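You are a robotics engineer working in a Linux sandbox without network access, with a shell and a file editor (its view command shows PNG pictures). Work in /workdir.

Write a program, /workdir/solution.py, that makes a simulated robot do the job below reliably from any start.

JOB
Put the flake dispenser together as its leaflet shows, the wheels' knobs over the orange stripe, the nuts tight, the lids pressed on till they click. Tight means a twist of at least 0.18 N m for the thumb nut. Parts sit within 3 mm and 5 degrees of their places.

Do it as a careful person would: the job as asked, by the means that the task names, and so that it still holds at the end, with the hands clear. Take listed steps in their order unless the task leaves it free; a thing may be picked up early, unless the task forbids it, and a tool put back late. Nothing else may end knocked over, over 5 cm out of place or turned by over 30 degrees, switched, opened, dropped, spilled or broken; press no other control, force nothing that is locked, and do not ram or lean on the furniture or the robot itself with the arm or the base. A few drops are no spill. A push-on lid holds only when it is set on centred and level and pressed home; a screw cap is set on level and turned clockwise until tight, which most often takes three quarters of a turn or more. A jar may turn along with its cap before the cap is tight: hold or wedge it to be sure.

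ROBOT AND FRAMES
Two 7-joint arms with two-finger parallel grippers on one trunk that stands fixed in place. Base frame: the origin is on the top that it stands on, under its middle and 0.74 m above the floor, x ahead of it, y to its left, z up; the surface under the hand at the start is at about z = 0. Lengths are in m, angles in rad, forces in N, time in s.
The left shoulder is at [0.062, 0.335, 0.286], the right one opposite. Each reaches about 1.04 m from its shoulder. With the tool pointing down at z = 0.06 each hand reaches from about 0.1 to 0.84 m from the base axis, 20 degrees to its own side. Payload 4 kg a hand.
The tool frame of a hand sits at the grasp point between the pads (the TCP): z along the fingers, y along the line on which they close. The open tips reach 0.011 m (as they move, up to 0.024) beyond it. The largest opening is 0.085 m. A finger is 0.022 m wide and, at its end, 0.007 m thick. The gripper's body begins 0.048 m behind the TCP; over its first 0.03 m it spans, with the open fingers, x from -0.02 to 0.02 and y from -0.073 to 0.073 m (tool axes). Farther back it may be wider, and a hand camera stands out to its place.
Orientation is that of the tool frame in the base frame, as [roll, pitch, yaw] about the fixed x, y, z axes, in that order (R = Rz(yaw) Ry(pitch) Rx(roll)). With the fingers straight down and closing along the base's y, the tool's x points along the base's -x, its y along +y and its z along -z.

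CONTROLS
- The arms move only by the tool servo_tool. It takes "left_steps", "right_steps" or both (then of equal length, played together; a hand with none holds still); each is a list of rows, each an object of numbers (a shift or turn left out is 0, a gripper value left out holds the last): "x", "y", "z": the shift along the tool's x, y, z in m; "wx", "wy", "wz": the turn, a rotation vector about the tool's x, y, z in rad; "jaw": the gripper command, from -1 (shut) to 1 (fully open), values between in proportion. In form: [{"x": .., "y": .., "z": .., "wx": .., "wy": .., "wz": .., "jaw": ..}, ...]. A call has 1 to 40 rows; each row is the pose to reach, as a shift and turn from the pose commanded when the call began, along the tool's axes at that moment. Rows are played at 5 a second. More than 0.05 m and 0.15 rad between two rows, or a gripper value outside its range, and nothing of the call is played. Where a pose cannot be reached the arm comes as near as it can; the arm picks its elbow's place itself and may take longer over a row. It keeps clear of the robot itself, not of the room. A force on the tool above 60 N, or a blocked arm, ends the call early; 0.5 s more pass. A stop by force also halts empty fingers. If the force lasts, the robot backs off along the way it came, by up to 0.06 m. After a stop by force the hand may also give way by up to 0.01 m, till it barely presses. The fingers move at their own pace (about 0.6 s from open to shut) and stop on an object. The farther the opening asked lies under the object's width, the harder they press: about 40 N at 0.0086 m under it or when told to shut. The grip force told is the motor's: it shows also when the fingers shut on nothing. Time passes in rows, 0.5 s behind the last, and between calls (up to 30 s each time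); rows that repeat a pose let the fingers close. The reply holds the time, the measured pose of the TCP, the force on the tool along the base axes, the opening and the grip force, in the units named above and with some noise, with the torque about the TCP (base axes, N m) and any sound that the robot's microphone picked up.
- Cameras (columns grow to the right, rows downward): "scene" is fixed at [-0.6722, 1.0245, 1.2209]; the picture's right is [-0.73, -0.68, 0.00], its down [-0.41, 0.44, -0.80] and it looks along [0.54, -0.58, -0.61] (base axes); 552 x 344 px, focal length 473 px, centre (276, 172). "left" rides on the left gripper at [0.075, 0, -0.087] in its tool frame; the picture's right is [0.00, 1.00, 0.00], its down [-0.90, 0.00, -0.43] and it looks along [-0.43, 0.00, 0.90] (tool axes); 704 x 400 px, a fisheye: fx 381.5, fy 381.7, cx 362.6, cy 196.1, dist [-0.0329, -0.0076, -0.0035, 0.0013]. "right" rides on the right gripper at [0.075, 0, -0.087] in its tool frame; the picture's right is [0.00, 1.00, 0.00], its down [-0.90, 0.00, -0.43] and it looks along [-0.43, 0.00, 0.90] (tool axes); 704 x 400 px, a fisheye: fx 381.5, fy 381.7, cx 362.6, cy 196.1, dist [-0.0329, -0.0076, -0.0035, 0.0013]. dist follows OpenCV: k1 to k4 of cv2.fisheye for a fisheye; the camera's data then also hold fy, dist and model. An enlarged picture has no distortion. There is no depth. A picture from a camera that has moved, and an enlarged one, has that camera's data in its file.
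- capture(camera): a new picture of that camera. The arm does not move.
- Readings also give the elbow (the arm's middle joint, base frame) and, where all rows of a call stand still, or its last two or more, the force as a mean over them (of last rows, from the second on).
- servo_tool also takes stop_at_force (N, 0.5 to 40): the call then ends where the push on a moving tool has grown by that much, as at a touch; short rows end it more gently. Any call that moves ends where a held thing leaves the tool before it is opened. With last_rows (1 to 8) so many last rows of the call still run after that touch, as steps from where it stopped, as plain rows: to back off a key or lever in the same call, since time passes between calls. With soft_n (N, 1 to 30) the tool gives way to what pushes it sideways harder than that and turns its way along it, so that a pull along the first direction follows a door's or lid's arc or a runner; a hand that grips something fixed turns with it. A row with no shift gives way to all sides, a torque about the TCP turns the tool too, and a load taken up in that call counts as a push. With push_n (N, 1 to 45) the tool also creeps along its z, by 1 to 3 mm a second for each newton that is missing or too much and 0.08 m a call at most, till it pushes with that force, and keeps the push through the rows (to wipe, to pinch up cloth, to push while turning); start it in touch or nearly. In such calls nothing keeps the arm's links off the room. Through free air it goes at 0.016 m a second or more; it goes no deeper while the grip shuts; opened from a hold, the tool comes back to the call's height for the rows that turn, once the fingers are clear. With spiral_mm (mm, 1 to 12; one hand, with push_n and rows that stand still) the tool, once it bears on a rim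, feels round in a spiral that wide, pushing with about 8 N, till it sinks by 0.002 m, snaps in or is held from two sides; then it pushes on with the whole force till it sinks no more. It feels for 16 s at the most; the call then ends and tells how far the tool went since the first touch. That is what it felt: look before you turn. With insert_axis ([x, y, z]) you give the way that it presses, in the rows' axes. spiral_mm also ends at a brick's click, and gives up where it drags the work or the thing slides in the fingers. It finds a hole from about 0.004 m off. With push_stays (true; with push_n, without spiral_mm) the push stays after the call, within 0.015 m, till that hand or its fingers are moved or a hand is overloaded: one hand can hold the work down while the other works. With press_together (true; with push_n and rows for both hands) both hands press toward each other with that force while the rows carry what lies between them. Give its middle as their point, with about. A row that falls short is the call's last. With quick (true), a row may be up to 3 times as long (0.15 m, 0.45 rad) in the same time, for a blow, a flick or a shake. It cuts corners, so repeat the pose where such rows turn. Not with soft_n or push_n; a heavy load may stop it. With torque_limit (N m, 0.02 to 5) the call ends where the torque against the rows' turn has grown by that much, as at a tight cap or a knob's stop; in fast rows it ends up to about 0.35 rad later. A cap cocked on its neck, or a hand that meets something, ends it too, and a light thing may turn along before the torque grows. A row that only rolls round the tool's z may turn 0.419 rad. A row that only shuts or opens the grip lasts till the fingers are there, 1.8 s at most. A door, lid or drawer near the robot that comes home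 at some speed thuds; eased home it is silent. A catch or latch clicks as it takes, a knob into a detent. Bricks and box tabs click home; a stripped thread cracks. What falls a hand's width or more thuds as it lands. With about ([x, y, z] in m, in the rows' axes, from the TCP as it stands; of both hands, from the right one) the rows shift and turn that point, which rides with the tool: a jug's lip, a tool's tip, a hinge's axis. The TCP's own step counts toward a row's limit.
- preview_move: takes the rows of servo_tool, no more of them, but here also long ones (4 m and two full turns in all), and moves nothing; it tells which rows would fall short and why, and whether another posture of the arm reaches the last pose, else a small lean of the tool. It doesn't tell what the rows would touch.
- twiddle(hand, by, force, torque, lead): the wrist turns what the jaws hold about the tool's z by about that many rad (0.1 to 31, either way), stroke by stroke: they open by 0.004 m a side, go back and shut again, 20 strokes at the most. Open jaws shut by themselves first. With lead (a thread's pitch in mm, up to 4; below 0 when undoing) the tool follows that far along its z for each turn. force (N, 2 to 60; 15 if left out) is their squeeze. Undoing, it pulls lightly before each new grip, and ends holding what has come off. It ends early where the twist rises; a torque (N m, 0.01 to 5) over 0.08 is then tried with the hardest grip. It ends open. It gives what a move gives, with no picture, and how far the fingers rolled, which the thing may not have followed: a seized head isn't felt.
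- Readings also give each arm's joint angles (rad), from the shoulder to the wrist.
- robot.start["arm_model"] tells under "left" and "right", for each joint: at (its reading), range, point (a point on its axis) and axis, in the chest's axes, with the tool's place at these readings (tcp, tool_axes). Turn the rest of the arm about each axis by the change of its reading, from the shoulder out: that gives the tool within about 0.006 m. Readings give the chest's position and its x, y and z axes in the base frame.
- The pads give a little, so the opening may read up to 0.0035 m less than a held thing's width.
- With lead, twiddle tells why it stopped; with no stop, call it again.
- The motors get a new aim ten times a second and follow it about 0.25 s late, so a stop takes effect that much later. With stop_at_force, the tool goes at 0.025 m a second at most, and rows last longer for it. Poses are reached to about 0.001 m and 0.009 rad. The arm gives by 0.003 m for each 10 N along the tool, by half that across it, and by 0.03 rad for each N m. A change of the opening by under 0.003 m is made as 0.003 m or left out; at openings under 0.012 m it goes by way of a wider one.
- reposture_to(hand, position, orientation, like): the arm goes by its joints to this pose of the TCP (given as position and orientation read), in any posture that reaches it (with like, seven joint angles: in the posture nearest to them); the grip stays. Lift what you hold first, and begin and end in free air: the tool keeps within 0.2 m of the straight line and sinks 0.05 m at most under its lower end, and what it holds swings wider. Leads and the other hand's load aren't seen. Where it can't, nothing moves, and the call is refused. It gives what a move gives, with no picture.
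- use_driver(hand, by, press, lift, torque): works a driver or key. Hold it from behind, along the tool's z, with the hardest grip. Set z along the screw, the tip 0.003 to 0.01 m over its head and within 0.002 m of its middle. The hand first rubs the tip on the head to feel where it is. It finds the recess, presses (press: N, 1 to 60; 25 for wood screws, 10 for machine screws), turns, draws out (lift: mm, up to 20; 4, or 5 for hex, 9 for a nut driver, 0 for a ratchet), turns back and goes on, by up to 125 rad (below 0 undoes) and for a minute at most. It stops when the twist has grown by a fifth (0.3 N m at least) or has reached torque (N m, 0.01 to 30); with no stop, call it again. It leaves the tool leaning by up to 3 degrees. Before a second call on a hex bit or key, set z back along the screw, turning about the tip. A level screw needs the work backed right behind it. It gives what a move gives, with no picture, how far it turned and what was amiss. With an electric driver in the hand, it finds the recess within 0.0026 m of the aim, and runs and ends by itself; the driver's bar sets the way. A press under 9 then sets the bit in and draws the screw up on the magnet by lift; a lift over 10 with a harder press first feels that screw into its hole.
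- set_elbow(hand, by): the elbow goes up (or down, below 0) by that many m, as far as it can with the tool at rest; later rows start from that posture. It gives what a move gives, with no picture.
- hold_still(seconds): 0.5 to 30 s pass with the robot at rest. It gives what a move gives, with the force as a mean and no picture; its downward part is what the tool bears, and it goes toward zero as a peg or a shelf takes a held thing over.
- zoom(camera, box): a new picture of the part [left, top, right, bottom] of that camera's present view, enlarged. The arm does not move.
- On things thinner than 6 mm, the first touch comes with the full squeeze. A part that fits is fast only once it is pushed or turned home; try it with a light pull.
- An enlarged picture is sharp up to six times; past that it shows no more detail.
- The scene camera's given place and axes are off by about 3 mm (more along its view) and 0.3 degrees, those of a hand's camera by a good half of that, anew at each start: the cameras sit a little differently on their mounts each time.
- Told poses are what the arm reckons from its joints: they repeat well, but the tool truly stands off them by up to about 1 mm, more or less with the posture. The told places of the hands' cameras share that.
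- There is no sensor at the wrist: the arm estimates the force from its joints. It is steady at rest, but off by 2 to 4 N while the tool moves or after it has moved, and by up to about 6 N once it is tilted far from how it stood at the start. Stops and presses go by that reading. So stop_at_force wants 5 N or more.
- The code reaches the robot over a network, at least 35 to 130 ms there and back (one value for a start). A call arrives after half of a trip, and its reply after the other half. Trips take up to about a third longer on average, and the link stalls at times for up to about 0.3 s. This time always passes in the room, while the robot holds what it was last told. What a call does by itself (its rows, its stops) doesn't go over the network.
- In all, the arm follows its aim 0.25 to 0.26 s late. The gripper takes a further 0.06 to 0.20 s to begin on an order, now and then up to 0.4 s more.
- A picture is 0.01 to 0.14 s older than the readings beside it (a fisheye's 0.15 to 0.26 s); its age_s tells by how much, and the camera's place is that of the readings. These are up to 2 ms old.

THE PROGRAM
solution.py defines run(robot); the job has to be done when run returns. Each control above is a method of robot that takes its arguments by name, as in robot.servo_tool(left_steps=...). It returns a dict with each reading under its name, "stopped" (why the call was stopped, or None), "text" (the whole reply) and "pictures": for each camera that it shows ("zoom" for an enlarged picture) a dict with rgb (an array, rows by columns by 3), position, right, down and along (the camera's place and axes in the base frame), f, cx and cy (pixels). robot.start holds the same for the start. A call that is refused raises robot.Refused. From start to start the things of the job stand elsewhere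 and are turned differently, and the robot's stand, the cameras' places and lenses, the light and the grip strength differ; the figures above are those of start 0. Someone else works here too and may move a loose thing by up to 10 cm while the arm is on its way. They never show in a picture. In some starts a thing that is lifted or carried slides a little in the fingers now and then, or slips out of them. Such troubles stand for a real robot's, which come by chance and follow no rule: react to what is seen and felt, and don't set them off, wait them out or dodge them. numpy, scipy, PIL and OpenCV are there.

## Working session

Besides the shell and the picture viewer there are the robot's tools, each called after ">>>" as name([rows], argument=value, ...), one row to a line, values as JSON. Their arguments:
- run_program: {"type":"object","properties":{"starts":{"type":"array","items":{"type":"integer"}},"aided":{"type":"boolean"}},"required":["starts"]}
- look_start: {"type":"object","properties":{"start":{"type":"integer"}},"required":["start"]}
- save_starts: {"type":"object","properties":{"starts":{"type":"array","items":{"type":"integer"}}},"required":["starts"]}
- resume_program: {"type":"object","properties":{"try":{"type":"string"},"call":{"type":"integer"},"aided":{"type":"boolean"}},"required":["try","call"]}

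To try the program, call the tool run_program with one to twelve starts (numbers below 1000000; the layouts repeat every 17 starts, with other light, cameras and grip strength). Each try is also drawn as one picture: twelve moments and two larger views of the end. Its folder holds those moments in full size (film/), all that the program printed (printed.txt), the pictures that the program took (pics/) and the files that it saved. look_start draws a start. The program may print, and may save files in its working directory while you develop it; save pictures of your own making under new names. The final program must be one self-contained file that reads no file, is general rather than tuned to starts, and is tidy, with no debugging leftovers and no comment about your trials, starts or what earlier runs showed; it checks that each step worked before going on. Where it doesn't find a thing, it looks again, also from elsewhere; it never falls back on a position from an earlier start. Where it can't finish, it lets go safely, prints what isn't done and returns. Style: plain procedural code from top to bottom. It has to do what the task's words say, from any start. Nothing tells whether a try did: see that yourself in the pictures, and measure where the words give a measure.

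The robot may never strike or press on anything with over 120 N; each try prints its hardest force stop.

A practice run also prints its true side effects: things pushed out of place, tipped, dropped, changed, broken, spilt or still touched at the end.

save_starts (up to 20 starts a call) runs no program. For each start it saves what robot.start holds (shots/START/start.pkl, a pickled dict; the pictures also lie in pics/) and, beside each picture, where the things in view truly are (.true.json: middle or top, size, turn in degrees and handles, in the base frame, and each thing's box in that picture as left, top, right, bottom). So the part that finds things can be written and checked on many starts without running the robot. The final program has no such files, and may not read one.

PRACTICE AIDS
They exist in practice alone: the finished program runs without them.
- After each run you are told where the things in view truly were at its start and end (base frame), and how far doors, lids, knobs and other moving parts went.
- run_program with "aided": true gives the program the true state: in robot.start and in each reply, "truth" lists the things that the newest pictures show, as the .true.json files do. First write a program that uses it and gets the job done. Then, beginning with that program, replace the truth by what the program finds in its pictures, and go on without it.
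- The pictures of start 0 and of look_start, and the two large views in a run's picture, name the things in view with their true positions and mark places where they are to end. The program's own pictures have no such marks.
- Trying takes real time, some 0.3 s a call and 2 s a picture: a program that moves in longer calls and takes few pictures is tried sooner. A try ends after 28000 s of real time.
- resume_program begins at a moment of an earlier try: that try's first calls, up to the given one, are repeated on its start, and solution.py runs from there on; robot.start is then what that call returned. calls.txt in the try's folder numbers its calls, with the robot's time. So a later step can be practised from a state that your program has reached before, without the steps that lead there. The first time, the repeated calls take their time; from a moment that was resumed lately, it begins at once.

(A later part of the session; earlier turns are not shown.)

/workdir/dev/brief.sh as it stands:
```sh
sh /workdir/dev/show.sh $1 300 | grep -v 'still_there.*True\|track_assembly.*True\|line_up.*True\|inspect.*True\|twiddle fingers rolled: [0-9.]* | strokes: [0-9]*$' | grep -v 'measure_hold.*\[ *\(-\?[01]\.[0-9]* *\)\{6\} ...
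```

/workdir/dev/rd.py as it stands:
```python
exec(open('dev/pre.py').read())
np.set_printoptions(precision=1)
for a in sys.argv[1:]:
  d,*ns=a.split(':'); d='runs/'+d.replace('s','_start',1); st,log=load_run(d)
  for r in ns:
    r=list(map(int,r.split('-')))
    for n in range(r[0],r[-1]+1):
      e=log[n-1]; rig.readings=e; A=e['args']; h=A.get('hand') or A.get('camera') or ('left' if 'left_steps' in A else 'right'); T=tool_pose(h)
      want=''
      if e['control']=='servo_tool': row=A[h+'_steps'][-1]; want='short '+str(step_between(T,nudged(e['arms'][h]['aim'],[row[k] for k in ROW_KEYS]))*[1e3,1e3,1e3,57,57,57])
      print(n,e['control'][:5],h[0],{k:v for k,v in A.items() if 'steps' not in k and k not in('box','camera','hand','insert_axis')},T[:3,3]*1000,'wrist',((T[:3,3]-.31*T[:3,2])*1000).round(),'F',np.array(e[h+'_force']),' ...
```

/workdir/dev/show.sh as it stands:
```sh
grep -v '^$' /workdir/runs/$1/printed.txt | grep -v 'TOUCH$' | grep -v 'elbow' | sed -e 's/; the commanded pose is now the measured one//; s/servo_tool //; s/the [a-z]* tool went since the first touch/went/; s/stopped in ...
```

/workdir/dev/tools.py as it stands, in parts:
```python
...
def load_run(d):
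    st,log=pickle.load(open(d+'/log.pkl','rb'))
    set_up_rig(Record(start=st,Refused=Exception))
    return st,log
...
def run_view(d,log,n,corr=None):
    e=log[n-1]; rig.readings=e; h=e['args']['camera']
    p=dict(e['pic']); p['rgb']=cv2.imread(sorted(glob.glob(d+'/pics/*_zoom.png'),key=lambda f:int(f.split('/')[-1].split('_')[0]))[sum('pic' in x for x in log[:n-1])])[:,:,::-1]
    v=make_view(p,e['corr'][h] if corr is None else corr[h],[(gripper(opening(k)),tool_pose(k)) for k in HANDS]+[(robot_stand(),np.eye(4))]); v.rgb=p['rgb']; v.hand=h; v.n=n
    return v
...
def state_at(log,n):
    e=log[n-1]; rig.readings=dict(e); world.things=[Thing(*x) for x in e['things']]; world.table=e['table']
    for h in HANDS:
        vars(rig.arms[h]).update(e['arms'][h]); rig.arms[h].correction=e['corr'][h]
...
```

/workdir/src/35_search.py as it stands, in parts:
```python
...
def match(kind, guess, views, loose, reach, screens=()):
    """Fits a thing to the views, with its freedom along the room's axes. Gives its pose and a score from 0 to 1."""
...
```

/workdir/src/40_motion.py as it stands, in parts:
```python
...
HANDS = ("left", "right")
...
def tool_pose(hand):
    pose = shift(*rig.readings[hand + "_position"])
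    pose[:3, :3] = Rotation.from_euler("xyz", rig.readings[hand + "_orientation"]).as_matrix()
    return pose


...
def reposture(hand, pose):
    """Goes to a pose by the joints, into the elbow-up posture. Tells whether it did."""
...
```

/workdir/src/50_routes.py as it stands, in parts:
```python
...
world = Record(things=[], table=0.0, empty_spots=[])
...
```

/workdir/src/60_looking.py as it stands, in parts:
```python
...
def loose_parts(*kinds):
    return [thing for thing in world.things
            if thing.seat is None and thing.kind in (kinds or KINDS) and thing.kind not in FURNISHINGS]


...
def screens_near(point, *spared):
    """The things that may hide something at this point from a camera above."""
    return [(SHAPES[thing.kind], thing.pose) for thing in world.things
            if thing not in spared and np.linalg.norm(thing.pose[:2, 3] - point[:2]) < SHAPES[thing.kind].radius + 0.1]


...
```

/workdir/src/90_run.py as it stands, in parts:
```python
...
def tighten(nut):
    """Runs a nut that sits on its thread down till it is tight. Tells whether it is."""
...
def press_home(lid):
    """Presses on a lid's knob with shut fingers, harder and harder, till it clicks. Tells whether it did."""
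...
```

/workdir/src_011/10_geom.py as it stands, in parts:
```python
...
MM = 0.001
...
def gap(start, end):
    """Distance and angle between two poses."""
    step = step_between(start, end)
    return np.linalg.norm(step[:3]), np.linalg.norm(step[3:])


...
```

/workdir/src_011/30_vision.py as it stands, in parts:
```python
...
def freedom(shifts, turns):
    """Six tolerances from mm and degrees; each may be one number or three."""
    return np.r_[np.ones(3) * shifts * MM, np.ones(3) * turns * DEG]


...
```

```bash
cd /workdir; cat dev/pic.py dev/pre.py dev/tools.py
```

```text
exec(open('dev/pre.py').read())
ims=[]
for a in sys.argv[3:]:
  d,*ns=a.split(':'); d='runs/'+d.replace('s','_start',1); st,log=load_run(d)
  for n in ns:
    bare=n.endswith('b'); n=int(n.strip('b'))
    while 'pic' not in log[n-1]: n-=1
    state_at(log,min(n+1,len(log))); v=run_view(d,log,n)
    items=[(SHAPES[t.kind],t.pose) for t in world.things]+[(SHAPES[r.held],tool_pose(h)@r.hold) for h,r in rig.arms.items() if r.held]
    im=draw(v,[] if bare else items,screens=items); cv2.putText(im,'%s %d'%(d[5:],n),(5,25),0,.8,(0,0,255),2); ims.append(im)
montage(ims,int(sys.argv[1]),'v/a.png',int(sys.argv[2]))
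import glob as _g
for f in sorted(_g.glob('/workdir/src/*.py'))+['/workdir/dev/tools.py']: exec(compile(open(f).read(),f,'exec'))
np.set_printoptions(precision=3,suppress=True,linewidth=170)
import json,glob,pickle,sys,time
def load_view(f,corr=None):
    p=json.load(open(f[:-4]+'.json')); p['rgb']=cv2.imread(f)[:,:,::-1]
    v=make_view(p,np.eye(4) if corr is None else corr,[]); v.rgb=p['rgb']; v.name=f
    return v
def draw(view,items,crop=None,size=None,screens=()):
    im=np.ascontiguousarray(view.rgb[:,:,::-1]); sc=1; o=np.zeros(2)
    if crop is not None:
        c=project(view,np.array(crop[0])); r=crop[1]*view.focal/np.linalg.norm(view.camera[:3,3]-crop[0])
        sc=size/(2*r); o=c-r
        im=cv2.warpAffine(im,np.array([[sc,0,-o[0]*sc],[0,sc,-o[1]*sc]]),(size,size),flags=cv2.INTER_CUBIC)
    for it in items:
        shape,pose=it[:2]
        e=outline(shape,carry(inverse(pose),view.camera[:3,3])); P=carry(pose,e.points); s=in_sight(view,P,[x for x in screens if x[1] is not pose])
        for p,c in zip((project(view,P[s])-o)*sc,e.colours[s]):
            cv2.circle(im,tuple(int(round(x*16)) for x in p),16,(255,0,255) if c>1 else (0,255,255),-1,cv2.LINE_AA,4)
        if len(it)>2:
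            p=(project(view,carry(pose,shape.middle))-o)*sc
            if np.abs(p).max()<5000: cv2.putText(im,it[2],(int(p[0])-20,int(p[1])),0,0.45,(0,0,255),1,cv2.LINE_AA)
    return im
def montage(ims,cols,out,w=None):
    if w: ims=[cv2.resize(i,(w,w*i.shape[0]//i.shape[1]),interpolation=cv2.INTER_AREA) for i in ims]
    ims=list(ims)
    while len(ims)%cols: ims.append(ims[0]*0)
    cv2.imwrite(out,np.vstack([np.hstack(ims[r:r+cols]) for r in range(0,len(ims),cols)]))
def fit_dims(fn,par,groups,bevel=0.5,spacing=2,iters=4,camfree=(0.5,0.05),verbose=True):
    """groups: list of [pose, views]; each view has own small offset; returns the fitted parameters"""
    names=list(par); par=dict(par)
    obs=[]
    m=model(fn(**par),bevel,spacing)
    for gi,(pose,views) in enumerate(groups):
        pose,sc=fit([(m,np.eye(4))],pose,views,freedom(10,5))
        for v in views:
            p,sc=fit([(m,np.eye(4))],pose,[v],freedom(2,0.4),reach=4*MM); obs.append([v,p,pose])
    for it in range(iters):
        m=model(fn(**par),bevel,spacing); reach=[3,2,1.5,1,1,1,1][it]*MM
        dS=[(np.array(fn(**{**par,n:par[n]+1}))-m.solids)[:,:6] for n in names]
        finds=[];slopes=[];N=len(names)+6*len(obs)
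        for i,(v,p,p0) in enumerate(obs):
            f=find_edges(m,p,v,max(reach,1.5*MM))
            if f is None: continue
            J=np.zeros((len(f.points),N)); s=m.solids[f.owners]; u=(f.points-s[:,:3])/s[:,3:6]
            for k,d in enumerate(dS): J[:,k]=((d[f.owners,:3]+d[f.owners,3:6]*u)*f.normals).sum(1)
            J[:,len(names)+6*i:len(names)+6*i+6]=edge_slopes(f,np.eye(4)); finds.append(f); slopes.append(J)
        drift=np.concatenate([np.zeros(len(names))]+[step_between(o[2],o[1]) for o in obs])
        st=solve_edges(finds,slopes,reach*np.geomspace(0.5,0.2,8),drift,np.r_[np.ones(len(names))*2,np.tile(freedom(2,0.4),len(obs))])
        for k,n in enumerate(names): par[n]+=st[k]
        for i,o in enumerate(obs): o[1]=nudged(o[1],st[len(names)+6*i:][:6])
    if verbose: print({k:round(float(v),2) for k,v in par.items()},[round(agreement([f]),2).item() for f in finds])
    return par,model(fn(**par),bevel,spacing),obs
def load_run(d):
    st,log=pickle.load(open(d+'/log.pkl','rb'))
    set_up_rig(Record(start=st,Refused=Exception))
    return st,log
def at_call(log,n): rig.readings=log[n-1]
def run_view(d,log,n,corr=None):
    e=log[n-1]; rig.readings=e; h=e['args']['camera']
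    p=dict(e['pic']); p['rgb']=cv2.imread(sorted(glob.glob(d+'/pics/*_zoom.png'),key=lambda f:int(f.split('/')[-1].split('_')[0]))[sum('pic' in x for x in log[:n-1])])[:,:,::-1]
    v=make_view(p,e['corr'][h] if corr is None else corr[h],[(gripper(opening(k)),tool_pose(k)) for k in HANDS]+[(robot_stand(),np.eye(4))]); v.rgb=p['rgb']; v.hand=h; v.n=n
    return v
NAMES={'dispenser base':'base','crumb catcher':'catcher','bridge plate':'plate','pillar':'pillar','chute':'chute','paddle wheel':'wheel','hopper':'hopper','thumb nut':'nut','hopper lid':'lid','dispenser leaflet':'leaflet','hopper board':'hopper board','pillar board':'pillar board'}
def truth(s):
    seen={}
    for c in ['scene','left','right']:
        for t in json.load(open(f'/workdir/shots/{s}/pics/000_{c}.true.json'))['things']:
            t['kind']=NAMES[t['name']]; seen[(t['name'],tuple(t['centre']))]=t
    return list(seen.values())
def load_found(d):
    st,log=load_run(d); corr,things,world.table=pickle.load(open(d+'/found.pkl','rb'))
    world.things=[Thing(*x) for x in things]
    for h in HANDS: rig.arms[h].correction=corr[h]; rig.arms[h].aim=rig.arms[h].parking
    return st,log,corr
def state_at(log,n):
    e=log[n-1]; rig.readings=dict(e); world.things=[Thing(*x) for x in e['things']]; world.table=e['table']
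    for h in HANDS:
        vars(rig.arms[h]).update(e['arms'][h]); rig.arms[h].correction=e['corr'][h]
def fit_dims2(fn,par,obs,bevel=0.5,spacing=1.5,free=(0.35,0.3),reaches=(3,2,1.5,1,.7)):
    """obs: list of [view, pose]; tight prior on each pose"""
    names=list(par); par=dict(par); obs=[[v,p,p] for v,p in obs]
    for reach in np.array(reaches)*MM:
        m=model(fn(**par),bevel,spacing)
        dS=[(np.array(fn(**{**par,n:par[n]+1}))-m.solids)[:,:6] for n in names]
        finds=[];slopes=[];N=len(names)+6*len(obs)
        for i,(v,p,p0) in enumerate(obs):
            f=find_edges(m,p,v,max(reach,1.2*MM))
            if f is None: continue
            J=np.zeros((len(f.points),N)); s=m.solids[f.owners]; u=(f.points-s[:,:3])/s[:,3:6]
            for k,d in enumerate(dS): J[:,k]=((d[f.owners,:3]+d[f.owners,3:6]*u)*f.normals).sum(1)
            J[:,len(names)+6*i:len(names)+6*i+6]=edge_slopes(f,np.eye(4)); finds.append(f); slopes.append(J)
        drift=np.concatenate([np.zeros(len(names))]+[step_between(o[2],o[1]) for o in obs])
        st=solve_edges(finds,slopes,reach*np.geomspace(0.5,0.2,8),drift,np.r_[np.ones(len(names))*2,np.tile(freedom(*free),len(obs))])
        for k,n in enumerate(names): par[n]+=st[k]
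        for i,o in enumerate(obs): o[1]=nudged(o[1],st[len(names)+6*i:][:6])
    print({k:round(float(v),2) for k,v in par.items()},[round(agreement([f]),2).item() for f in finds])
    return model(fn(**par),bevel,spacing),obs
def held_views(d,kind):
    st,log=load_run(d); out=[]; hold=None
    for n,e in enumerate(log):
        hs=[h for h in HANDS if e['arms'][h]['held']==kind]
        if not hs: hold=None; k=0; continue
        if hold is None: hold=e['arms'][hs[0]]['hold']
        if 'pic' in e and e['args']['camera']==hs[0]:
            k+=1
            if k==2:
                v=run_view(d,log,n+1); out.append([v,tool_pose(hs[0])@hold])
    return out
def close_views(d,kind):
    st,log=load_run(d); out=[]
    for n,e in enumerate(log):
        if 'pic' in e and n+5<len(log) and any(log[n+4]['arms'][h]['held']==kind and not e['arms'][h]['held'] for h in HANDS):
            v=run_view(d,log,n+1); T=tool_pose(v.hand)@shift(z=.1)
            out.append([v,min([p for k,p,_ in e['things'] if k==kind],key=lambda p:gap(p,T)[0])])
    return out
```

```bash
cd /workdir && cat > dev/t1.py <<'EOF'
exec(open('dev/pre.py').read())
d='runs/013_start104'; st,log=load_run(d)
for n in (541,604,630,655):
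    while 'pic' not in log[n-1]: n-=1
    state_at(log,n); v=run_view(d,log,n); T=tool_pose(v.hand)
    thing=min(loose_parts('lid'),key=lambda t:gap(t.pose,T)[0])
    screens=screens_near(thing.pose[:3,3],thing)
    pose,score=match(thing.kind, thing.pose, [v], freedom([4, 4, 0.3], [0.3, 0.3, 4]), 4 * MM, screens)
    print(n,thing.pose[:3,3]*1000,thing.pose[2,:3],(pose-thing.pose)[:3,3]*1000,score, world.table)
EOF
python3 dev/t1.py; python3 dev/pic.py 3 450 013s104:541:604:600
```

```text
541 [ 447.185 -302.168   19.035] [-0. -0.  1.] [-0.384  0.062 -0.395] 0.266968925978382 -0.0059573515969621755
604 [ 358.02  -292.994   18.694] [ 0. -0.  1.] [-0.479 -0.387 -0.264] 0.2604353760695756 -0.0059573515969621755
630 [ 357.566 -293.074   18.785] [0. 0. 1.] [-0.163 -0.359 -0.344] 0.26197316055722053 -0.0059573515969621755
655 [ 357.724 -293.258   18.608] [-0.  0.  1.] [-0.425 -0.235 -0.255] 0.26650592858151967 -0.0059573515969621755
```

View /workdir/v/a.png

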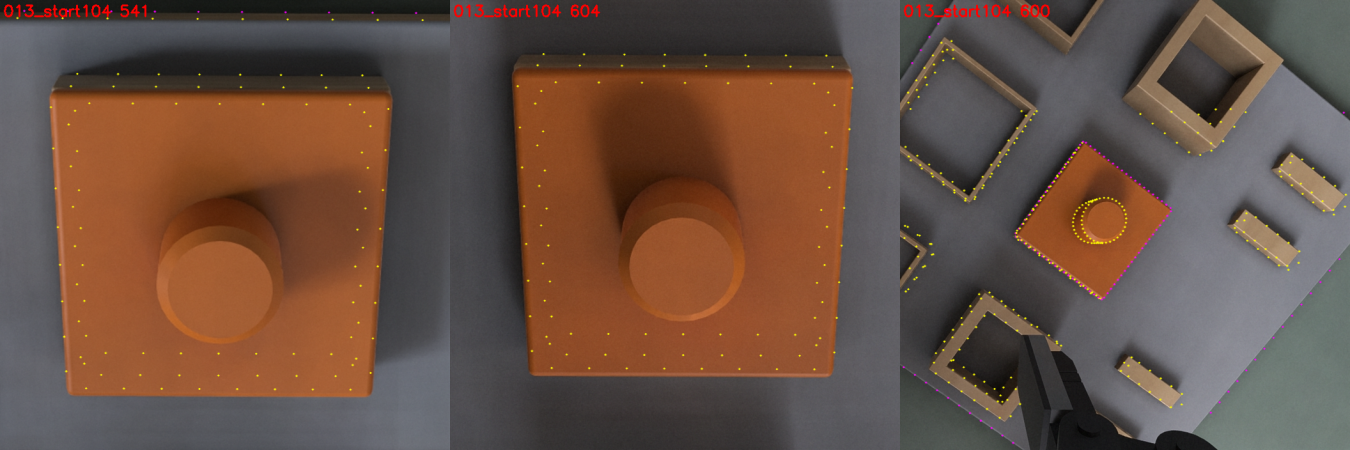

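```bash
cd /workdir && cat > dev/t1.py <<'EOF'
exec(open('dev/pre.py').read())
np.set_printoptions(precision=2)
for s in (102,103,104,106,107,108,110,112,113,114,117):
    d='runs/013_start%d'%s; st,log=load_run(d)
    ns=[n+1 for n,e in enumerate(log) if 'pic' in e]
    U={h:[] for h in HANDS}
    for n in ns[:18]:
        v=run_view(d,log,n); U[v.hand].append(v.usual)
    Z_=np.array([run_view(d,log,n).usual for n in ns[18:60:2]])
    print(s,*[(np.median(U[h],0),np.ptp(U[h],axis=0)) for h in HANDS],np.percentile(Z_,[0,50,100],axis=0).T.ravel())
EOF
python3 dev/t1.py | sed 's/array//g'
```

```text
102 (([5.7 , 0.04], dtype=float32), ([0.24, 0.04], dtype=float32)) (([5.63, 0.01], dtype=float32), ([0.23, 0.05], dtype=float32)) [ 5.34  5.62  6.05 -0.    0.02  0.05]
103 (([ 5.62, -0.02], dtype=float32), ([0.61, 0.04], dtype=float32)) (([ 5.64, -0.06], dtype=float32), ([0.23, 0.03], dtype=float32)) [ 5.44  5.76  5.93 -0.04 -0.02  0.01]
104 (([ 5.82, -0.03], dtype=float32), ([0.41, 0.03], dtype=float32)) (([ 5.67, -0.05], dtype=float32), ([0.22, 0.03], dtype=float32)) [ 5.38  5.71  6.04 -0.07 -0.03  0.  ]
106 (([ 5.86, -0.  ], dtype=float32), ([0.21, 0.03], dtype=float32)) (([ 5.86, -0.06], dtype=float32), ([0.15, 0.04], dtype=float32)) [ 5.52  5.85  6.1  -0.06 -0.04  0.05]
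107 (([ 6.07, -0.03], dtype=float32), ([0.23, 0.04], dtype=float32)) (([ 6.07, -0.02], dtype=float32), ([0.18, 0.03], dtype=float32)) [ 5.69  6.02  6.21 -0.07 -0.03  0.01]
108 (([ 5.75, -0.04], dtype=float32), ([0.3 , 0.03], dtype=float32)) (([ 5.74, -0.01], dtype=float32), ([0.17, 0.03], dtype=float32)) [ 5.35  5.6   5.79 -0.04 -0.04 -0.01]
110 (([5.94, 0.03], dtype=float32), ([0.13, 0.02], dtype=float32)) (([5.81, 0.02], dtype=float32), ([0.22, 0.05], dtype=float32)) [5.51 5.91 6.23 0.01 0.03 0.06]
112 (([ 5.67, -0.01], dtype=float32), ([0.23, 0.03], dtype=float32)) (([ 5.8 , -0.01], dtype=float32), ([0.22, 0.04], dtype=float32)) [ 5.65  5.79  6.06 -0.03 -0.01  0.03]
113 (([ 5.85, -0.06], dtype=float32), ([0.17, 0.04], dtype=float32)) (([ 5.88, -0.06], dtype=float32), ([0.17, 0.03], dtype=float32)) [ 5.74  5.87  6.08 -0.08 -0.06 -0.02]
114 (([ 6.03, -0.01], dtype=float32), ([0.17, 0.03], dtype=float32)) (([5.99, 0.03], dtype=float32), ([0.12, 0.02], dtype=float32)) [ 5.64  5.95  6.17 -0.04 -0.01  0.06]
117 (([ 5.73, -0.07], dtype=float32), ([0.25, 0.02], dtype=float32)) (([ 5.71, -0.09], dtype=float32), ([0.31, 0.04], dtype=float32)) [ 5.01  5.54  6.02 -0.45 -0.09 -0.02]
```

```bash
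cd /workdir && sh dev/brief.sh 013_start112 0 2000 120 | grep -v 'build_in\|pick.*True\|lower' | tail -62
```

```text
 2 8 reposture left -> True 
 4 19 reposture right -> True 
 52 124 search [base@[ 273 -122 -6],leaflet@[ 523 -233 141],hopper board@[ 242 -482 -6],pillar board@[274 186 -6]] cpu28
 52 124 search [catcher@[268 186 15],plate@[357 196 23],chute@[ 247 -392 42],chute@[ 234 -572 41],lid@[ 241 -482 21],lid
 76 209 sink right catcher+0 -> True [-0.3 -0.1 -1. -0.3 0.5 -0. ] 
 79 212 look_at_seat right catcher -> catcher@[ 273 -124 18] [ 1.1 -0.6 -0. -0. -0. -0.2] sc 0.75/0.75 
 101 258 sink right pillar-108 -> True [ 0.6 -0.2 -0.7 -0.4 0. 0. ] 
 104 261 look_at_seat right pillar -> pillar@[172 -85 49] [ 0.9 0.2 -0. -0. 0. -0. ] sc 0.82/0.82 
 138 358 sink right pillar+108 -> True [ 0. 0. -0.6 -0.3 -0. 0.2] 
 141 361 look_at_seat right pillar -> pillar@[ 374 -160 49] [ 0.5 0.2 -0. -0. 0. -0. ] sc 0.79/0.79 
 167 424 # went: [0.0031, -0.0002, -0.0049] | SANK
 168 424 measure_hold right [,[.,.],[.,.],[.,.],[.,.]] [ 0.8 0. -1.1 0.1 -3.6 -1. ] sc 0.45/0.63 
 168 424 sink right plate+0 -> True [ 3.5 -0.3 -0.6 -0. 0.2 -2.2] 
 171 428 look_at_seat right plate -> plate@[ 274 -124 88] [ 2. -0.4 -0. 0. -0. -2.3] sc 0.68/0.68 
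 194 471 sink right nut-108 -> True [-0.3 -0.8 -1. -0.2 -0. -0. ] 
 197 475 look_at_seat right nut -> nut@[176 -82 108] [ 0.1 -0.1 -0. -0. 0. -0. ] sc 0.90/0.90 
 205 666 # twiddle fingers rolled: 7.837 | strokes: 5 | stopped: the twist at the wrist rose to the torque asked for
 208 671 look_at_seat right nut -> nut@[176 -84 100] [-0.5 -1.7 -0. -0. -0. 0. ] sc 0.87/0.87 
 208 671 tighten nut@[176 -82 108] -> True 
 233 727 sink right nut+108 -> True [ 1. 0.9 -0.8 -0.3 -0.1 -0.1] 
 236 731 look_at_seat right nut -> nut@[ 375 -166 108] [ 0.1 -0.5 -0. -0. 0. -0. ] sc 0.87/0.87 
 246 925 # twiddle fingers rolled: 7.4 | strokes: 5 | stopped: the twist at the wrist rose to the torque asked for
 249 931 look_at_seat right nut -> nut@[ 376 -166 100] [ 0.1 -0.9 -0. -0. 0. -0. ] sc 0.82/0.82 
 249 931 tighten nut@[ 375 -166 108] -> True 
 275 992 sink right chute-45 -> True [ 0.3 0.2 -0.6 -0. -0.1 0.1] 
 284 1010 look_at_seat right chute -> chute@[ 234 -107 109] [ 0.2 0.1 -0.6 -0.1 0.1 0. ] sc 0.79/0.83 
 310 1070 sink right chute+45 -> True [ 0.1 -0.1 -0.4 0.2 0.1 0.2] 
 313 1074 look_at_seat right chute -> chute@[ 317 -143 109] [-0.2 -0.5 -0. -0. -0. -0.1] sc 0.84/0.84 
 321 1104 reposture right -> True 
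 346 1160 sink right wheel-45 -> True [ 0.2 -0.1 -0.2 -0. 0.1 -0.2] 
 349 1163 look_at_seat right wheel -> wheel@[ 231 -113 114] [-1.3 0.3 0. 0. -0. 0.7] sc 0.68/0.68 
 380 1268 measure_hold right [ 2.2 -0.2 0.2 0.1 1. 0.4] sc 0.81/0.82 
 385 1275 sink right wheel+45 -> True [-0.6 -0. 0.4 0.3 -0.1 0.2] 
 388 1279 look_at_seat right wheel -> wheel@[ 314 -148 114] [-0.9 -0.6 -0. 0. -0. -0.5] sc 0.73/0.73 
 412 1334 sink right hopper-45 -> True [ 0.1 0.2 0.8 -0.2 0.1 -0.1] 
 415 1338 look_at_seat right hopper -> hopper@[ 234 -109 182] [-0.4 -1.3 0. 0. 0. -0.6] sc 0.65/0.65 
 439 1390 sink right hopper+45 -> True [ 0.2 0.1 1. -0.3 -0.1 -0.1] 
 442 1394 look_at_seat right hopper -> hopper@[ 316 -143 182] [-0.3 -0.6 0. 0. 0. -0.2] sc 0.71/0.71 
 467 1450 sink right lid-45 -> True [ 0.3 -0.1 -0.6 -0.1 0.2 -0.1] 
 476 1465 look_at_seat right lid -> lid@[ 235 -108 237] [ 0.5 0.3 0.3 0.1 0.2 -0. ] sc 0.81/0.81 
 482 1473 press_home lid@[ 234 -108 237] -> True 
 509 1528 measure_hold right [,[.,.],[.,.],[.,.],[.,.],[.,.],[.,.],[.,.],[.,.],[.,.],[.,.],[.,.],[.,.]] [-1.2 -0. -0. -0
 509 1528 sink right lid+45 -> False [ 2.1 -0.6 2.2 -2. -5.3 -0.3] 
 519 1540 sink right lid+45 -> True [-0.8 0.6 -0.4 0.4 0.3 0. ] 
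 529 1558 look_at_seat right lid -> lid@[ 317 -143 236] [-1.1 0.4 -0.4 0. 0.3 -0.2] sc 0.71/0.87 
 536 1571 # heard: snap
 537 1572 move right -> fell short 
 538 1573 press_home lid@[ 318 -144 237] -> True 
real 2324 s, in calls 1584 s, cpu 209, sim 1580.6
```

```bash
cd /workdir && sh dev/show.sh 013_start112 200 | awk '$1>=466 && $1<=483'; python3 dev/rd.py 013s112:465-469:477-482:505-509:531-538 | cut -c1-120;  cat > dev/t2.py <<'EOF'
exec(open('dev/pre.py').read())
for s in (104,106,107,108,112,114):
    st,log=load_run('runs/013_start%d'%s)
    print(s,[(n+1,l) for n,e in enumerate(log) for l in e['text'].split('\n') if 'heard' in l])
EOF
python3 dev/t2.py
```

```text
 466 1450 lower right . -> None [ 0.4 -0.1 -0.5 -0.1 0.1 -0.1] 
 467 1450 measure_hold right . [,[.,.],[.,.],[.,.],[.,.],[.,.],[.,.],[.,.],[.,.],[.,.],[.,.],[.,.]] -> None [-0. -0.1 0.1 0. -0. 0. ] sc 0.82/0.82 
 467 1450 sink right lid-45 . -> True [ 0.3 -0.1 -0.6 -0.1 0.2 -0.1] 
 476 1465 look_at_seat right lid . -> lid@[ 235 -108 237] [ 0.5 0.3 0.3 0.1 0.2 -0. ] sc 0.81/0.81 
 478 1467 track_assembly [.] -> True [ 0.1 0.1 0. 0. 0. -0.2] sc 0.63/0.63 
 482 1473 press_home lid@[ 234 -108 237] -> True 
 482 1473 build_in lid-45 -> True cpu7
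465 servo r {'stop_at_force': 10} [ 234.6 -107.8  279.3] wrist [ 234. -107.  589.] F [ 0.3 -0.4  0.7] w22.0 short [-0.5 
466 servo r {'stop_at_force': 8} [ 234.8 -108.3  265.5] wrist [ 235. -108.  575.] F [-0.8  0.1  2.4] w22.0 short [-0.1 -
467 zoom r {} [ 234.8 -108.3  265.5] wrist [ 235. -108.  575.] F [-0.8  0.1  2.4] w22.0  [-0.9 -0.   0.   2.  -0.   1.1 
468 servo r {} [ 234.8 -108.3  265.4] wrist [ 235. -108.  575.] F [-0.2  0.3  1. ] w30.8 short [-0.   0.  -0.1  0.  -0. 
469 servo r {} [ 234.2 -108.   355.9] wrist [ 234. -108.  666.] F [-0.1  0.7  0. ] w30.8 short [ 0.1  0.5  0.4  0.  -0.1
477 servo r {} [ 234.3 -108.1  295.3] wrist [ 234. -108.  605.] F [-0.9  0.6  1. ] w30.8 short [ 0.1 -0.1 -0.7  0.1 -0. 
478 zoom r {} [ 234.3 -108.1  295.3] wrist [ 234. -108.  605.] F [-0.9  0.6  1. ] w30.8  [-0.8 -0.   0.1  1.9  0.   1.2 
479 servo r {} [ 234.  -108.   295.8] wrist [ 233. -108.  606.] F [-0.9  0.5  1. ] w0.0 short [ 0.4  0.3 -0.2  0.1 -0.1 
480 servo r {'stop_at_force': 10} [ 234.5 -107.8  281.6] wrist [ 234. -108.  592.] F [-0.1 -0.1  0. ] w0.0 short [-0.  -
481 servo r {'stop_at_force': 6} [ 234.9 -107.3  274.8] wrist [ 234. -108.  585.] F [0.1 0.9 2.7] w0.0 short [-0.7 -0.2 
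482 servo r {} [ 233.6 -108.4  295.9] wrist [ 233. -109.  606.] F [-0.7  0.4  0.6] w0.0 short [ 1.   0.4 -0.1  0.1 -0.1 
505 zoom r {} [ 321.6 -145.   284.9] wrist [ 395. -175.  584.] F [-0.9  1.3  0.4] w22.0  [-1.4  0.4 -1.4  1.8  0.5  1.5 
506 servo r {'stop_at_force': 10} [ 322.1 -146.2  277.6] wrist [ 390. -176.  579.] F [0.2 0.6 0.5] w22.0 short [ 0.  -0.
507 servo r {'stop_at_force': 8} [ 323.2 -145.4  267. ] wrist [ 391. -175.  568.] F [0.2 1.3 2. ] w22.0 short [ 0.9  0.5
508 servo r {'push_n': 10} [ 323.  -145.7  266.8] wrist [ 391. -176.  568.] F [-0.2  1.6  9.2] w22.0 short [ 0.  -0.4 -0
509 zoom r {} [ 323.  -145.7  266.8] wrist [ 391. -176.  568.] F [-0.2  1.6  9.2] w22.0  [-1.4  0.4 -1.4  1.8  0.5  1.5 
531 zoom r {} [ 318.3 -144.3  296.3] wrist [ 319. -145.  606.] F [0.7 0.4 0.5] w30.8  [-1.   0.  -0.4  1.9  0.   1.2  0.
532 servo r {} [ 317.7 -142.8  296.1] wrist [ 318. -143.  606.] F [0.3 1.1 0.4] w0.0 short [-0.   0.3  0.1 -0.1 -0.  -0.
533 servo r {'stop_at_force': 10} [ 317.5 -142.7  281.9] wrist [ 317. -143.  592.] F [-0.5  0.1  1. ] w0.0 short [ 0.1  
534 servo r {'stop_at_force': 6} [ 317.6 -142.9  275. ] wrist [ 318. -143.  585.] F [ 0.6 -0.2  1.4] w0.0 short [ 0.1  0
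535 servo r {'push_n': 15} [ 318.4 -142.3  274.3] wrist [ 318. -143.  584.] F [-0.6 -1.6 16.1] w0.0 short [-1.   0.1 -0.
536 servo r {'push_n': 25} [ 318.5 -142.1  273.1] wrist [ 319. -143.  583.] F [-1.9 -2.4 23.4] w0.0 short [-0.2  0.1 -1.
537 servo r {} [ 316.7 -143.7  285.8] wrist [ 315. -143.  596.] F [-0.3  1.1 -0.8] w0.0 short [  1.3   0.1 -10.2   0.3  
538 servo r {} [ 318.  -143.   296.1] wrist [ 320. -142.  606.] F [-0.2  2.1  1.3] w0.0 short [-0.2 -0.   0.1 -0.1  0.4 
104 [(587, 'heard: snap')]
106 [(500, 'heard: snap'), (540, 'heard: snap')]
107 [(781, 'heard: snap'), (945, 'heard: snap')]
108 [(822, 'heard: snap'), (984, 'heard: snap')]
112 [(481, 'heard: snap'), (536, 'heard: snap')]
114 [(648, 'heard: snap'), (762, 'heard: snap')]
```

```bash
cd /workdir && cat > dev/odd.sh <<'EOF'
sh /workdir/dev/brief.sh $1 ${2:-0} ${3:-99999} 300 | sed -e 's/\[,\(\[\.,\.\],\?\)*\]//; s/\( \.\)\{2,\}//; s/cpu[0-9]\b//' | grep -v 'build_in.*True\|reposture.*True\|tighten.*True\|press_home.*True\|heard: snap\|torque ask' | grep -v '\(lower\|sink\|look_at_seat\).*\[ *\(-\?[01]\.[0-9]* *\)\{6\}\]' | sed -e 's/  */ /g; s/\[ /[/g' | cut -c1-${4:-110}
EOF
sh dev/odd.sh 013_start108
```

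```text
 52 120 search [base@[334 56 -7],leaflet@[636 27 129],hopper board@[388 -289 -10],pillar board@[357 316 -10]] 
 52 120 search [catcher@[352 314 9],plate@[442 316 18],chute@[353 -500 18],chute@[293 -96 18],lid@[481 -286 16
 74 211 pick catcher@[352 314 9] plan(right c8 t0/0 w55/75) -> True w 54.8 
 83 228 lower right [0.7 0.3 3. 0.3 -0.6 -0.1] 
 85 246 # went: [-0.0011, -0.0106, -0.0043]
 86 246 measure_hold right [-0.8 0.4 -1.4 0.1 2.7 -0.4] sc 0.74/0.82 
 86 246 sink right catcher+0 -> True [-1. -9.9 -0.1 -0.2 0.2 -1.7] 
 95 264 look_at_seat right catcher -> catcher@[334 44 11] [-1.2 -10. -1.4 -1.1 1.2 -1.1] sc 0.18/0.76 
 114 321 pick catcher@[333 45 12] plan(left c15 t0/0 w55/75) -> True w 54.8 
 122 333 lower left [0.7 -0.3 2.9 0.1 -0.7 -0.1] 
 124 347 # went: [-0.0018, 0.0097, -0.0035]
 125 347 measure_hold left [-1. 0. -0.7 0.1 3.8 -0.1] sc 0.63/0.84 
 125 347 sink left catcher+0 -> True [-1.8 8.8 -0.3 -0.3 0.1 -1.4] 
 134 366 look_at_seat left catcher -> catcher@[332 55 12] [-1.2 7.8 -0.3 0.8 -0.6 -0.2] sc 0.38/0.64 
 149 402 pick catcher@[332 55 12] plan(left c13 t0/0 w55/75) -> True w 54.8 
 157 414 lower left [0.7 -0.7 5.6 -0.2 -0.3 0.2] 
 159 428 # went: [0.0024, 0.0057, -0.0006]
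 160 428 sink left catcher+0 -> False [3.7 4.8 5.2 0.1 -0.2 1.7] 
 169 442 lower left [0.1 -0. 5.7 0.1 0.2 -0.1] 
 171 456 # went: [-0.0011, 0.0111, -0.0007]
 172 456 sink left catcher+0 -> False [-0.9 11.1 5.4 0.5 0.5 1.4] 
 181 470 lower left [0.9 -0.8 5.5 -0.1 0.1 0. ] 
 183 488 # went: [0.0004, 0.0026, -0.0009]
 184 488 sink left catcher+0 -> False [1.5 1.7 5.3 -0. -0.5 -0.4] 
 192 505 holding left -> False 
 192 505 put_down left . -> True 
 192 505 set_aside left 
 205 537 pick catcher@[541 379 1] plan(left c7 t0/0 w55/75) -> True w 54.8 
 212 558 track_assembly -> False [0. 0. 0. -0. 0. -0.] sc 0.24/0.24 
 219 574 search [base@[324 54 -8]] 
 219 574 find_assembly -> True 
 219 574 line_up left catcher+0 -> False [-4.4 6.7 1. 0. 0. -4.2] 
 232 598 look_at_seat left catcher -> catcher@[320 53 14] [-2.2 -0.8 -0. 0. 0. -0.2] sc 0.81/0.81 
 247 635 pick pillar@[424 485 26] plan(left c3 t0/0 w22/42) -> True w 22.0 
 277 701 pick pillar@[297 215 33] plan(right c4 t0/0 w22/42) -> True w 20.5 
 306 770 pick plate@[442 317 17] plan(left c3 t0/0 w56/76) -> True w 56.1 
 314 782 lower left [0.2 -0.3 7. -0.1 0.1 -0.1] 
 316 787 # went: [0.0016, 0.0012, -0.0082] | SANK
 339 843 pick nut@[365 207 6] plan(right c5 t0/0 w28/48) -> True w 27.9 
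 362 1043 look_at_seat right nut -> nut@[423 100 96] [-0.5 2. -0. -0. -0. -0. ] sc 0.92/0.92 
 381 1095 pick nut@[276 386 8] plan(left c7 t15/15 w28/48) -> True w 27.9 
 423 1358 pick chute@[293 -95 18] plan(right c5 t0/0 w52/72) -> True w 51.9 
 429 1370 holding right -> False 
 429 1370 put_down right . -> True 
 439 1400 route left 
 439 1400 route left 
 439 1400 travel left -> False 
 439 1400 pick chute@[300 -99 17] plan(left c16 t60/30 w52/72) -> False w 41.1 
 457 1456 pick chute@[300 -100 18] plan(right c16 t45/45 w52/72) -> True w 51.9 
 494 1536 pick chute@[353 -499 17] plan(right c15 t30/60 w52/72) -> True w 52.8 
 504 1564 holding right -> False 
 504 1564 put_down right . -> True 
 523 1616 pick chute@[540 383 26] plan(left c3 t0/0 w52/72) -> True w 51.9 
 556 1684 pick wheel@[301 -224 16] plan(left c6 t0/0 w31/51) -> True w 31.2 
 575 1717 look_at_seat left wheel -> wheel@[367 67 109] [0.6 -0.8 -0.2 -2.7 -1.2 0.4] sc 0.62/0.70 
 596 1780 pick wheel@[308 -365 17] plan(left c10 t15/0 w31/51) -> True w 32.3 
 601 1792 measure_hold left [-0. -0. -1.5 0. 2.2 -1.5] sc 0.72/0.80 
 624 1844 pick hopper@[485 -376 50] plan(right c3 t0/0 w59/79) -> True w 58.7 
 655 1919 pick hopper@[501 -82 20] plan(left c16 t45/45 w59/79) -> True w 59.2 
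 681 1978 still_there lid@[390 -290 16] right -> False sc 0.82/0.82 
 687 1989 search [lid@[390 -291 16]] cpu11
 687 1989 find_near [390 -290 16] cpu12
 687 1989 pick lid@[390 -290 16] plan(right c4 t0/0 w22/42) -> False w 42.0 cpu12
 700 2032 still_there lid@[390 -291 16] right -> False sc 0.85/0.85 
 706 2044 search [lid@[391 -291 16]] cpu12
 706 2044 find_near [390 -291 16] cpu13
 706 2044 pick lid@[390 -291 16] plan(right c4 t0/0 w22/42) -> False w 42.0 cpu13
 717 2082 still_there lid@[390 -291 16] right -> False sc 0.80/0.80 
 724 2098 search [lid@[390 -291 16]] cpu11
 724 2098 find_near [390 -291 16] cpu11
 724 2098 pick lid@[390 -291 16] plan(right c4 t0/0 w22/42) -> False w 42.0 cpu11
 740 2160 still_there lid@[390 -291 16] left -> False sc 0.79/0.79 
 749 2186 search [lid@[391 -291 17]] cpu11
 749 2186 find_near [390 -291 16] cpu11
 749 2186 pick lid@[390 -291 16] plan(left c5 t0/0 w22/42) -> False w 42.5 cpu12
 766 2252 still_there lid@[390 -290 16] left -> False sc 0.78/0.78 
 776 2279 search [lid@[391 -291 16]] cpu11
 776 2279 find_near [390 -290 16] cpu12
 776 2279 pick lid@[390 -290 16] plan(left c5 t0/0 w22/42) -> False w 42.5 cpu12
 795 2350 pick lid@[390 -290 16] plan(left c5 t0/0 w22/42) -> True w 22.0 
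 814 2383 search [lid@[365 74 231]] cpu14
 814 2383 find_near [365 73 232] cpu14
 814 2383 look_at_seat left lid sc 0.74/0.80 cpu14
 823 2413 move left -> fell short 
 837 2446 still_there lid@[480 -286 16] right -> False sc 0.82/0.82 
 843 2456 search [lid@[480 -286 16]] cpu11
 843 2456 find_near [480 -286 16] cpu12
 843 2456 pick lid@[480 -286 16] plan(right c8 t0/0 w22/42) -> False w 42.0 cpu12
 854 2492 still_there lid@[480 -286 15] right -> False sc 0.84/0.84 
 860 2504 search [lid@[480 -286 16]] cpu12
 860 2504 find_near [480 -286 15] cpu12
 860 2504 pick lid@[480 -286 15] plan(right c8 t0/0 w22/42) -> False w 42.0 cpu12
 872 2543 still_there lid@[480 -286 16] right -> False sc 0.81/0.81 
 879 2558 search [lid@[480 -286 16]] 
 879 2558 find_near [480 -286 16] cpu10
 879 2558 pick lid@[480 -286 16] plan(right c8 t0/0 w22/42) -> False w 42.0 cpu10
 898 2622 pick lid@[480 -286 16] plan(left c8 t15/15 w22/42) -> True w 22.0 
 908 2642 lower left [0.6 -0.6 2.3 0. -0.1 0.1] 
 909 2642 measure_hold left [-1.1 0.1 -0.2 0. 5.2 0. ] sc 0.62/0.74 
 909 2642 sink left lid-45 -> False [1.2 -2.1 2.4 -4.8 -2.2 0.1] 
 918 2653 lower left [-0.1 0.4 2.8 -0.3 -0. 0.2] 
 920 2654 measure_hold left [-1.8 0.1 0.2 0. 6.4 -0. ] sc 0.59/0.72 
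 920 2654 sink left lid-45 -> False [0.9 -1.7 2. -6.2 -2.7 0.2] 
 929 2666 lower left [0.3 -0.8 2.6 -0.3 -0. -0. ] 
 931 2667 measure_hold left [-2.3 -0. 0.7 0.2 7.6 -0.1] sc 0.50/0.70 
 931 2667 sink left lid-45 -> False [1. -1.5 1.6 -7. -3.3 -0. ] 
 939 2685 holding left -> False 
 939 2685 put_down left . -> True 
 939 2685 set_aside left 
 959 2744 pick lid@[162 161 5] plan(right c4 t0/0 w22/42) -> True w 22.0 
 985 2784 move right -> fell short 
real 3565 s, in calls 2577 s, cpu 366, sim 2796.0
```

```bash
cd /workdir && sh dev/odd.sh 013_start107 | grep -v 'pick.*True'; echo; sh dev/odd.sh 013_start114 | grep -v 'pick.*True'
```

```text
 52 121 search [base@[374 0 -7],leaflet@[588 -13 131],hopper board@[341 -364 -6],pillar board@[317 294 -10]] c
 52 121 search [catcher@[298 286 11],plate@[403 300 20],chute@[353 -179 21],chute@[335 -454 39],lid@[343 -364 
 79 228 search [catcher@[317 242 11]] cpu16
 79 228 find_near [298 286 12] cpu17
 79 228 pick catcher@[298 286 12] plan(right c8 t0/0 w55/75) -> False w 75.3 cpu17
 107 320 lower right [-0.5 0.7 2.6 0.8 -0. 0. ] 
 194 506 lower left [-0.3 -0. 6.1 0.1 0. -0.1] 
 266 837 measure_hold left [-2.2 -0.3 1.2 0. 1.6 0. ] sc 0.80/0.86 
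 343 1179 holding right -> False 
 343 1179 put_down right . -> True 
 353 1210 route left 
 353 1210 route left 
 353 1210 travel left -> False 
 353 1210 pick chute@[239 -40 20] plan(left c20 t30/60 w52/72) -> False w 41.3 
 375 1269 holding left -> False 
 375 1269 put_down left . -> True 
 501 1568 lower right [-0.5 -0.5 8.7 -0.1 0.1 0.2] 
 545 1661 still_there lid@[433 -372 20] right -> False sc 0.79/0.79 
 551 1672 search [lid@[433 -371 18]] cpu11
 551 1672 find_near [433 -372 20] cpu12
 551 1672 pick lid@[433 -372 20] plan(right c4 t0/0 w22/42) -> False w 42.1 cpu12
 562 1707 still_there lid@[432 -371 18] right -> False sc 0.80/0.80 
 569 1721 search [lid@[432 -371 19]] cpu12
 569 1721 find_near [432 -371 18] cpu12
 569 1721 pick lid@[432 -371 18] plan(right c4 t0/0 w22/42) -> False w 42.1 cpu12
 580 1759 still_there lid@[432 -371 18] right -> False sc 0.81/0.81 
 587 1773 search [lid@[432 -372 19]] cpu11
 587 1773 find_near [432 -371 18] cpu12
 587 1773 pick lid@[432 -371 18] plan(right c4 t0/0 w22/42) -> False w 42.1 cpu12
 603 1836 still_there lid@[343 -364 19] left -> False sc 0.85/0.85 
 612 1862 search [lid@[343 -364 19]] cpu12
 612 1862 find_near [343 -364 19] cpu13
 612 1862 pick lid@[343 -364 19] plan(left c8 t15/15 w22/42) -> False w 40.6 cpu13
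 623 1899 still_there lid@[433 -371 19] right -> False sc 0.81/0.81 
 629 1910 search [lid@[432 -372 19]] cpu11
 629 1910 find_near [433 -371 19] cpu12
 629 1910 pick lid@[433 -371 19] plan(right c8 t0/0 w22/42) -> False w 42.1 cpu12
 647 1978 still_there lid@[343 -364 18] left -> False sc 0.85/0.85 
 657 2005 search [lid@[343 -364 19]] cpu12
 657 2005 find_near [343 -364 18] cpu13
 657 2005 pick lid@[343 -364 18] plan(left c8 t15/15 w22/42) -> False w 40.6 cpu13
 669 2042 still_there lid@[432 -371 19] right -> False sc 0.79/0.79 
 676 2056 search [] cpu14
 676 2056 find_near [432 -371 19] cpu14
 676 2056 pick lid@[432 -371 19] plan(right c8 t0/0 w22/42) -> False w 42.1 cpu14
 703 2147 measure_hold left [-2. -0.3 2.2 0.1 0.5 0. ] sc 0.68/0.78 
 708 2153 measure_hold left [-0.2 0.2 -1.4 -0.1 4.4 0.1] sc 0.63/0.73 
 708 2153 sink left lid-45 -> False [-2. -0.8 2.5 -1.2 4.2 -0.3] 
 713 2159 measure_hold left [-2.3 0.3 1.9 -0.1 1.8 0.2] sc 0.64/0.75 
 717 2164 lower left [0.1 0.4 3.1 0.3 0. -0.2] 
 719 2166 measure_hold left [-2.1 -0. -0.6 -0.2 6.5 0.2] sc 0.54/0.70 
 719 2166 sink left lid-45 -> False [-1.2 -0.4 1.6 -1.2 6. -0.3] 
 729 2177 measure_hold left [-2.2 0.2 -0. -0.4 5.7 0.3] sc 0.50/0.67 
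 729 2177 sink left lid-45 -> False [-0.8 0.2 1.7 -1.1 5.4 -0.2] 
 739 2206 holding left -> False 
 739 2206 put_down left . -> True 
 739 2206 set_aside left 
 773 2273 search [lid@[362 42 235]] cpu14
 773 2273 find_near [363 43 235] cpu14
 773 2273 look_at_seat left lid sc 0.72/0.81 cpu14
 782 2304 move left -> fell short 
 831 2413 search [lid@[433 -372 18]] cpu22
 831 2413 find_anywhere cpu25
 840 2453 still_there lid@[433 -372 18] right -> False sc 0.81/0.81 
 847 2467 search [] cpu11
 847 2467 find_near [433 -372 18] cpu11
 847 2467 pick lid@[433 -372 18] plan(right c8 t0/0 w22/42) -> False w 42.1 cpu12
 871 2536 # left hand OOR: row 5 (row 5: joint 1, 6 at its end (1 is at the shoulder); short by 0.014 m and 0.
 871 2536 move left -> fell short 
 902 2609 search [lid@[433 -372 18]] cpu21
 902 2609 find_anywhere cpu24
 938 2710 search [lid@[386 -45 235]] cpu10
 938 2710 find_near [387 -45 235] cpu12
 938 2710 look_at_seat right lid sc 0.77/0.83 cpu12
 946 2735 move right -> fell short 
real 3524 s, in calls 2465 s, cpu 427, sim 2744.7

 52 129 search [base@[212 48 -5],leaflet@[544 64 131],hopper board@[294 -271 -4],pillar board@[291 381 -4]] cp
 52 129 search [catcher@[288 381 16],plate@[378 384 25],chute@[306 -361 43],chute@[187 -82 24],lid@[384 -260 2
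 77 224 holding left -> False 
 77 224 put_down left . -> True 
 222 568 route right 
 222 568 route right 
 222 568 travel right -> False cpu10
 346 1185 holding right -> False 
 346 1185 put_down right . -> True 
 370 1250 holding right -> False 
 370 1250 put_down right . -> True 
 438 1414 measure_hold right [-0.6 -0.1 0.7 0. 3.4 0.1] sc 0.69/0.76 
 438 1414 sink right wheel-45 -> True [0.4 0.4 2.2 3.6 -0.3 -0.3] 
 542 1656 still_there lid@[383 -259 22] right -> False sc 0.81/0.81 
 548 1668 search [lid@[384 -260 22]] cpu11
 548 1668 find_near [383 -259 22] cpu12
 548 1668 pick lid@[383 -259 22] plan(right c4 t0/0 w22/42) -> False w 42.2 cpu12
 572 1731 lower right [0.1 0.7 4.1 0.2 -0.2 -0. ] 
 574 1749 # went: [-0.0055, 0.0001, -0.003]
 575 1749 measure_hold right [-3.9 0.2 -4.1 -0.1 18.7 -0.3] sc 0.38/0.49 
 575 1749 sink right lid-45 -> False [-4.4 5. 6.7 19.6 -2.8 -1.8] 
 584 1764 lower right [-0.7 0.6 11.5 -0.1 0.4 0.1] 
 586 1782 # went: [0.0008, 0.0034, -0.0038]
 587 1782 sink right lid-45 -> False [1.8 4.1 7.9 -0.2 -2.7 -0.8] 
 596 1796 lower right [-0.3 0.9 12.2 0.2 0.4 -0. ] 
 597 1796 measure_hold right [-0.1 -0.6 5.4 0.2 -12.6 -0.4] sc 0.39/0.47 
 597 1796 sink right lid-45 -> False [-1.7 -4.9 8. -12.2 2.3 0.3] 
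 603 1810 lower right [-0.2 -0.5 -2.5 -0.2 -0.3 -0.2] 
 605 1813 holding right -> False 
 605 1813 put_down right . -> True 
 605 1813 set_aside right 
 660 1934 still_there lid@[295 -271 23] left -> False sc 0.78/0.78 
 669 1959 search [lid@[295 -271 23]] cpu11
 669 1959 find_near [295 -271 23] cpu12
 669 1959 pick lid@[295 -271 23] plan(left c4 t0/0 w22/42) -> False w 42.5 cpu12
 684 2014 still_there lid@[295 -271 22] left -> False sc 0.81/0.81 
 693 2041 search [lid@[295 -271 23]] cpu12
 693 2041 find_near [295 -271 22] cpu12
 693 2041 pick lid@[295 -271 22] plan(left c4 t0/0 w22/42) -> False w 42.5 cpu12
 707 2093 still_there lid@[295 -271 22] left -> False sc 0.83/0.83 
 716 2118 search [lid@[295 -271 23]] cpu11
 716 2118 find_near [295 -271 22] cpu12
 716 2118 pick lid@[295 -271 22] plan(left c5 t0/0 w22/42) -> False w 42.5 cpu12
 763 2232 move left -> fell short 
real 3108 s, in calls 2212 s, cpu 295, sim 2241.6
```

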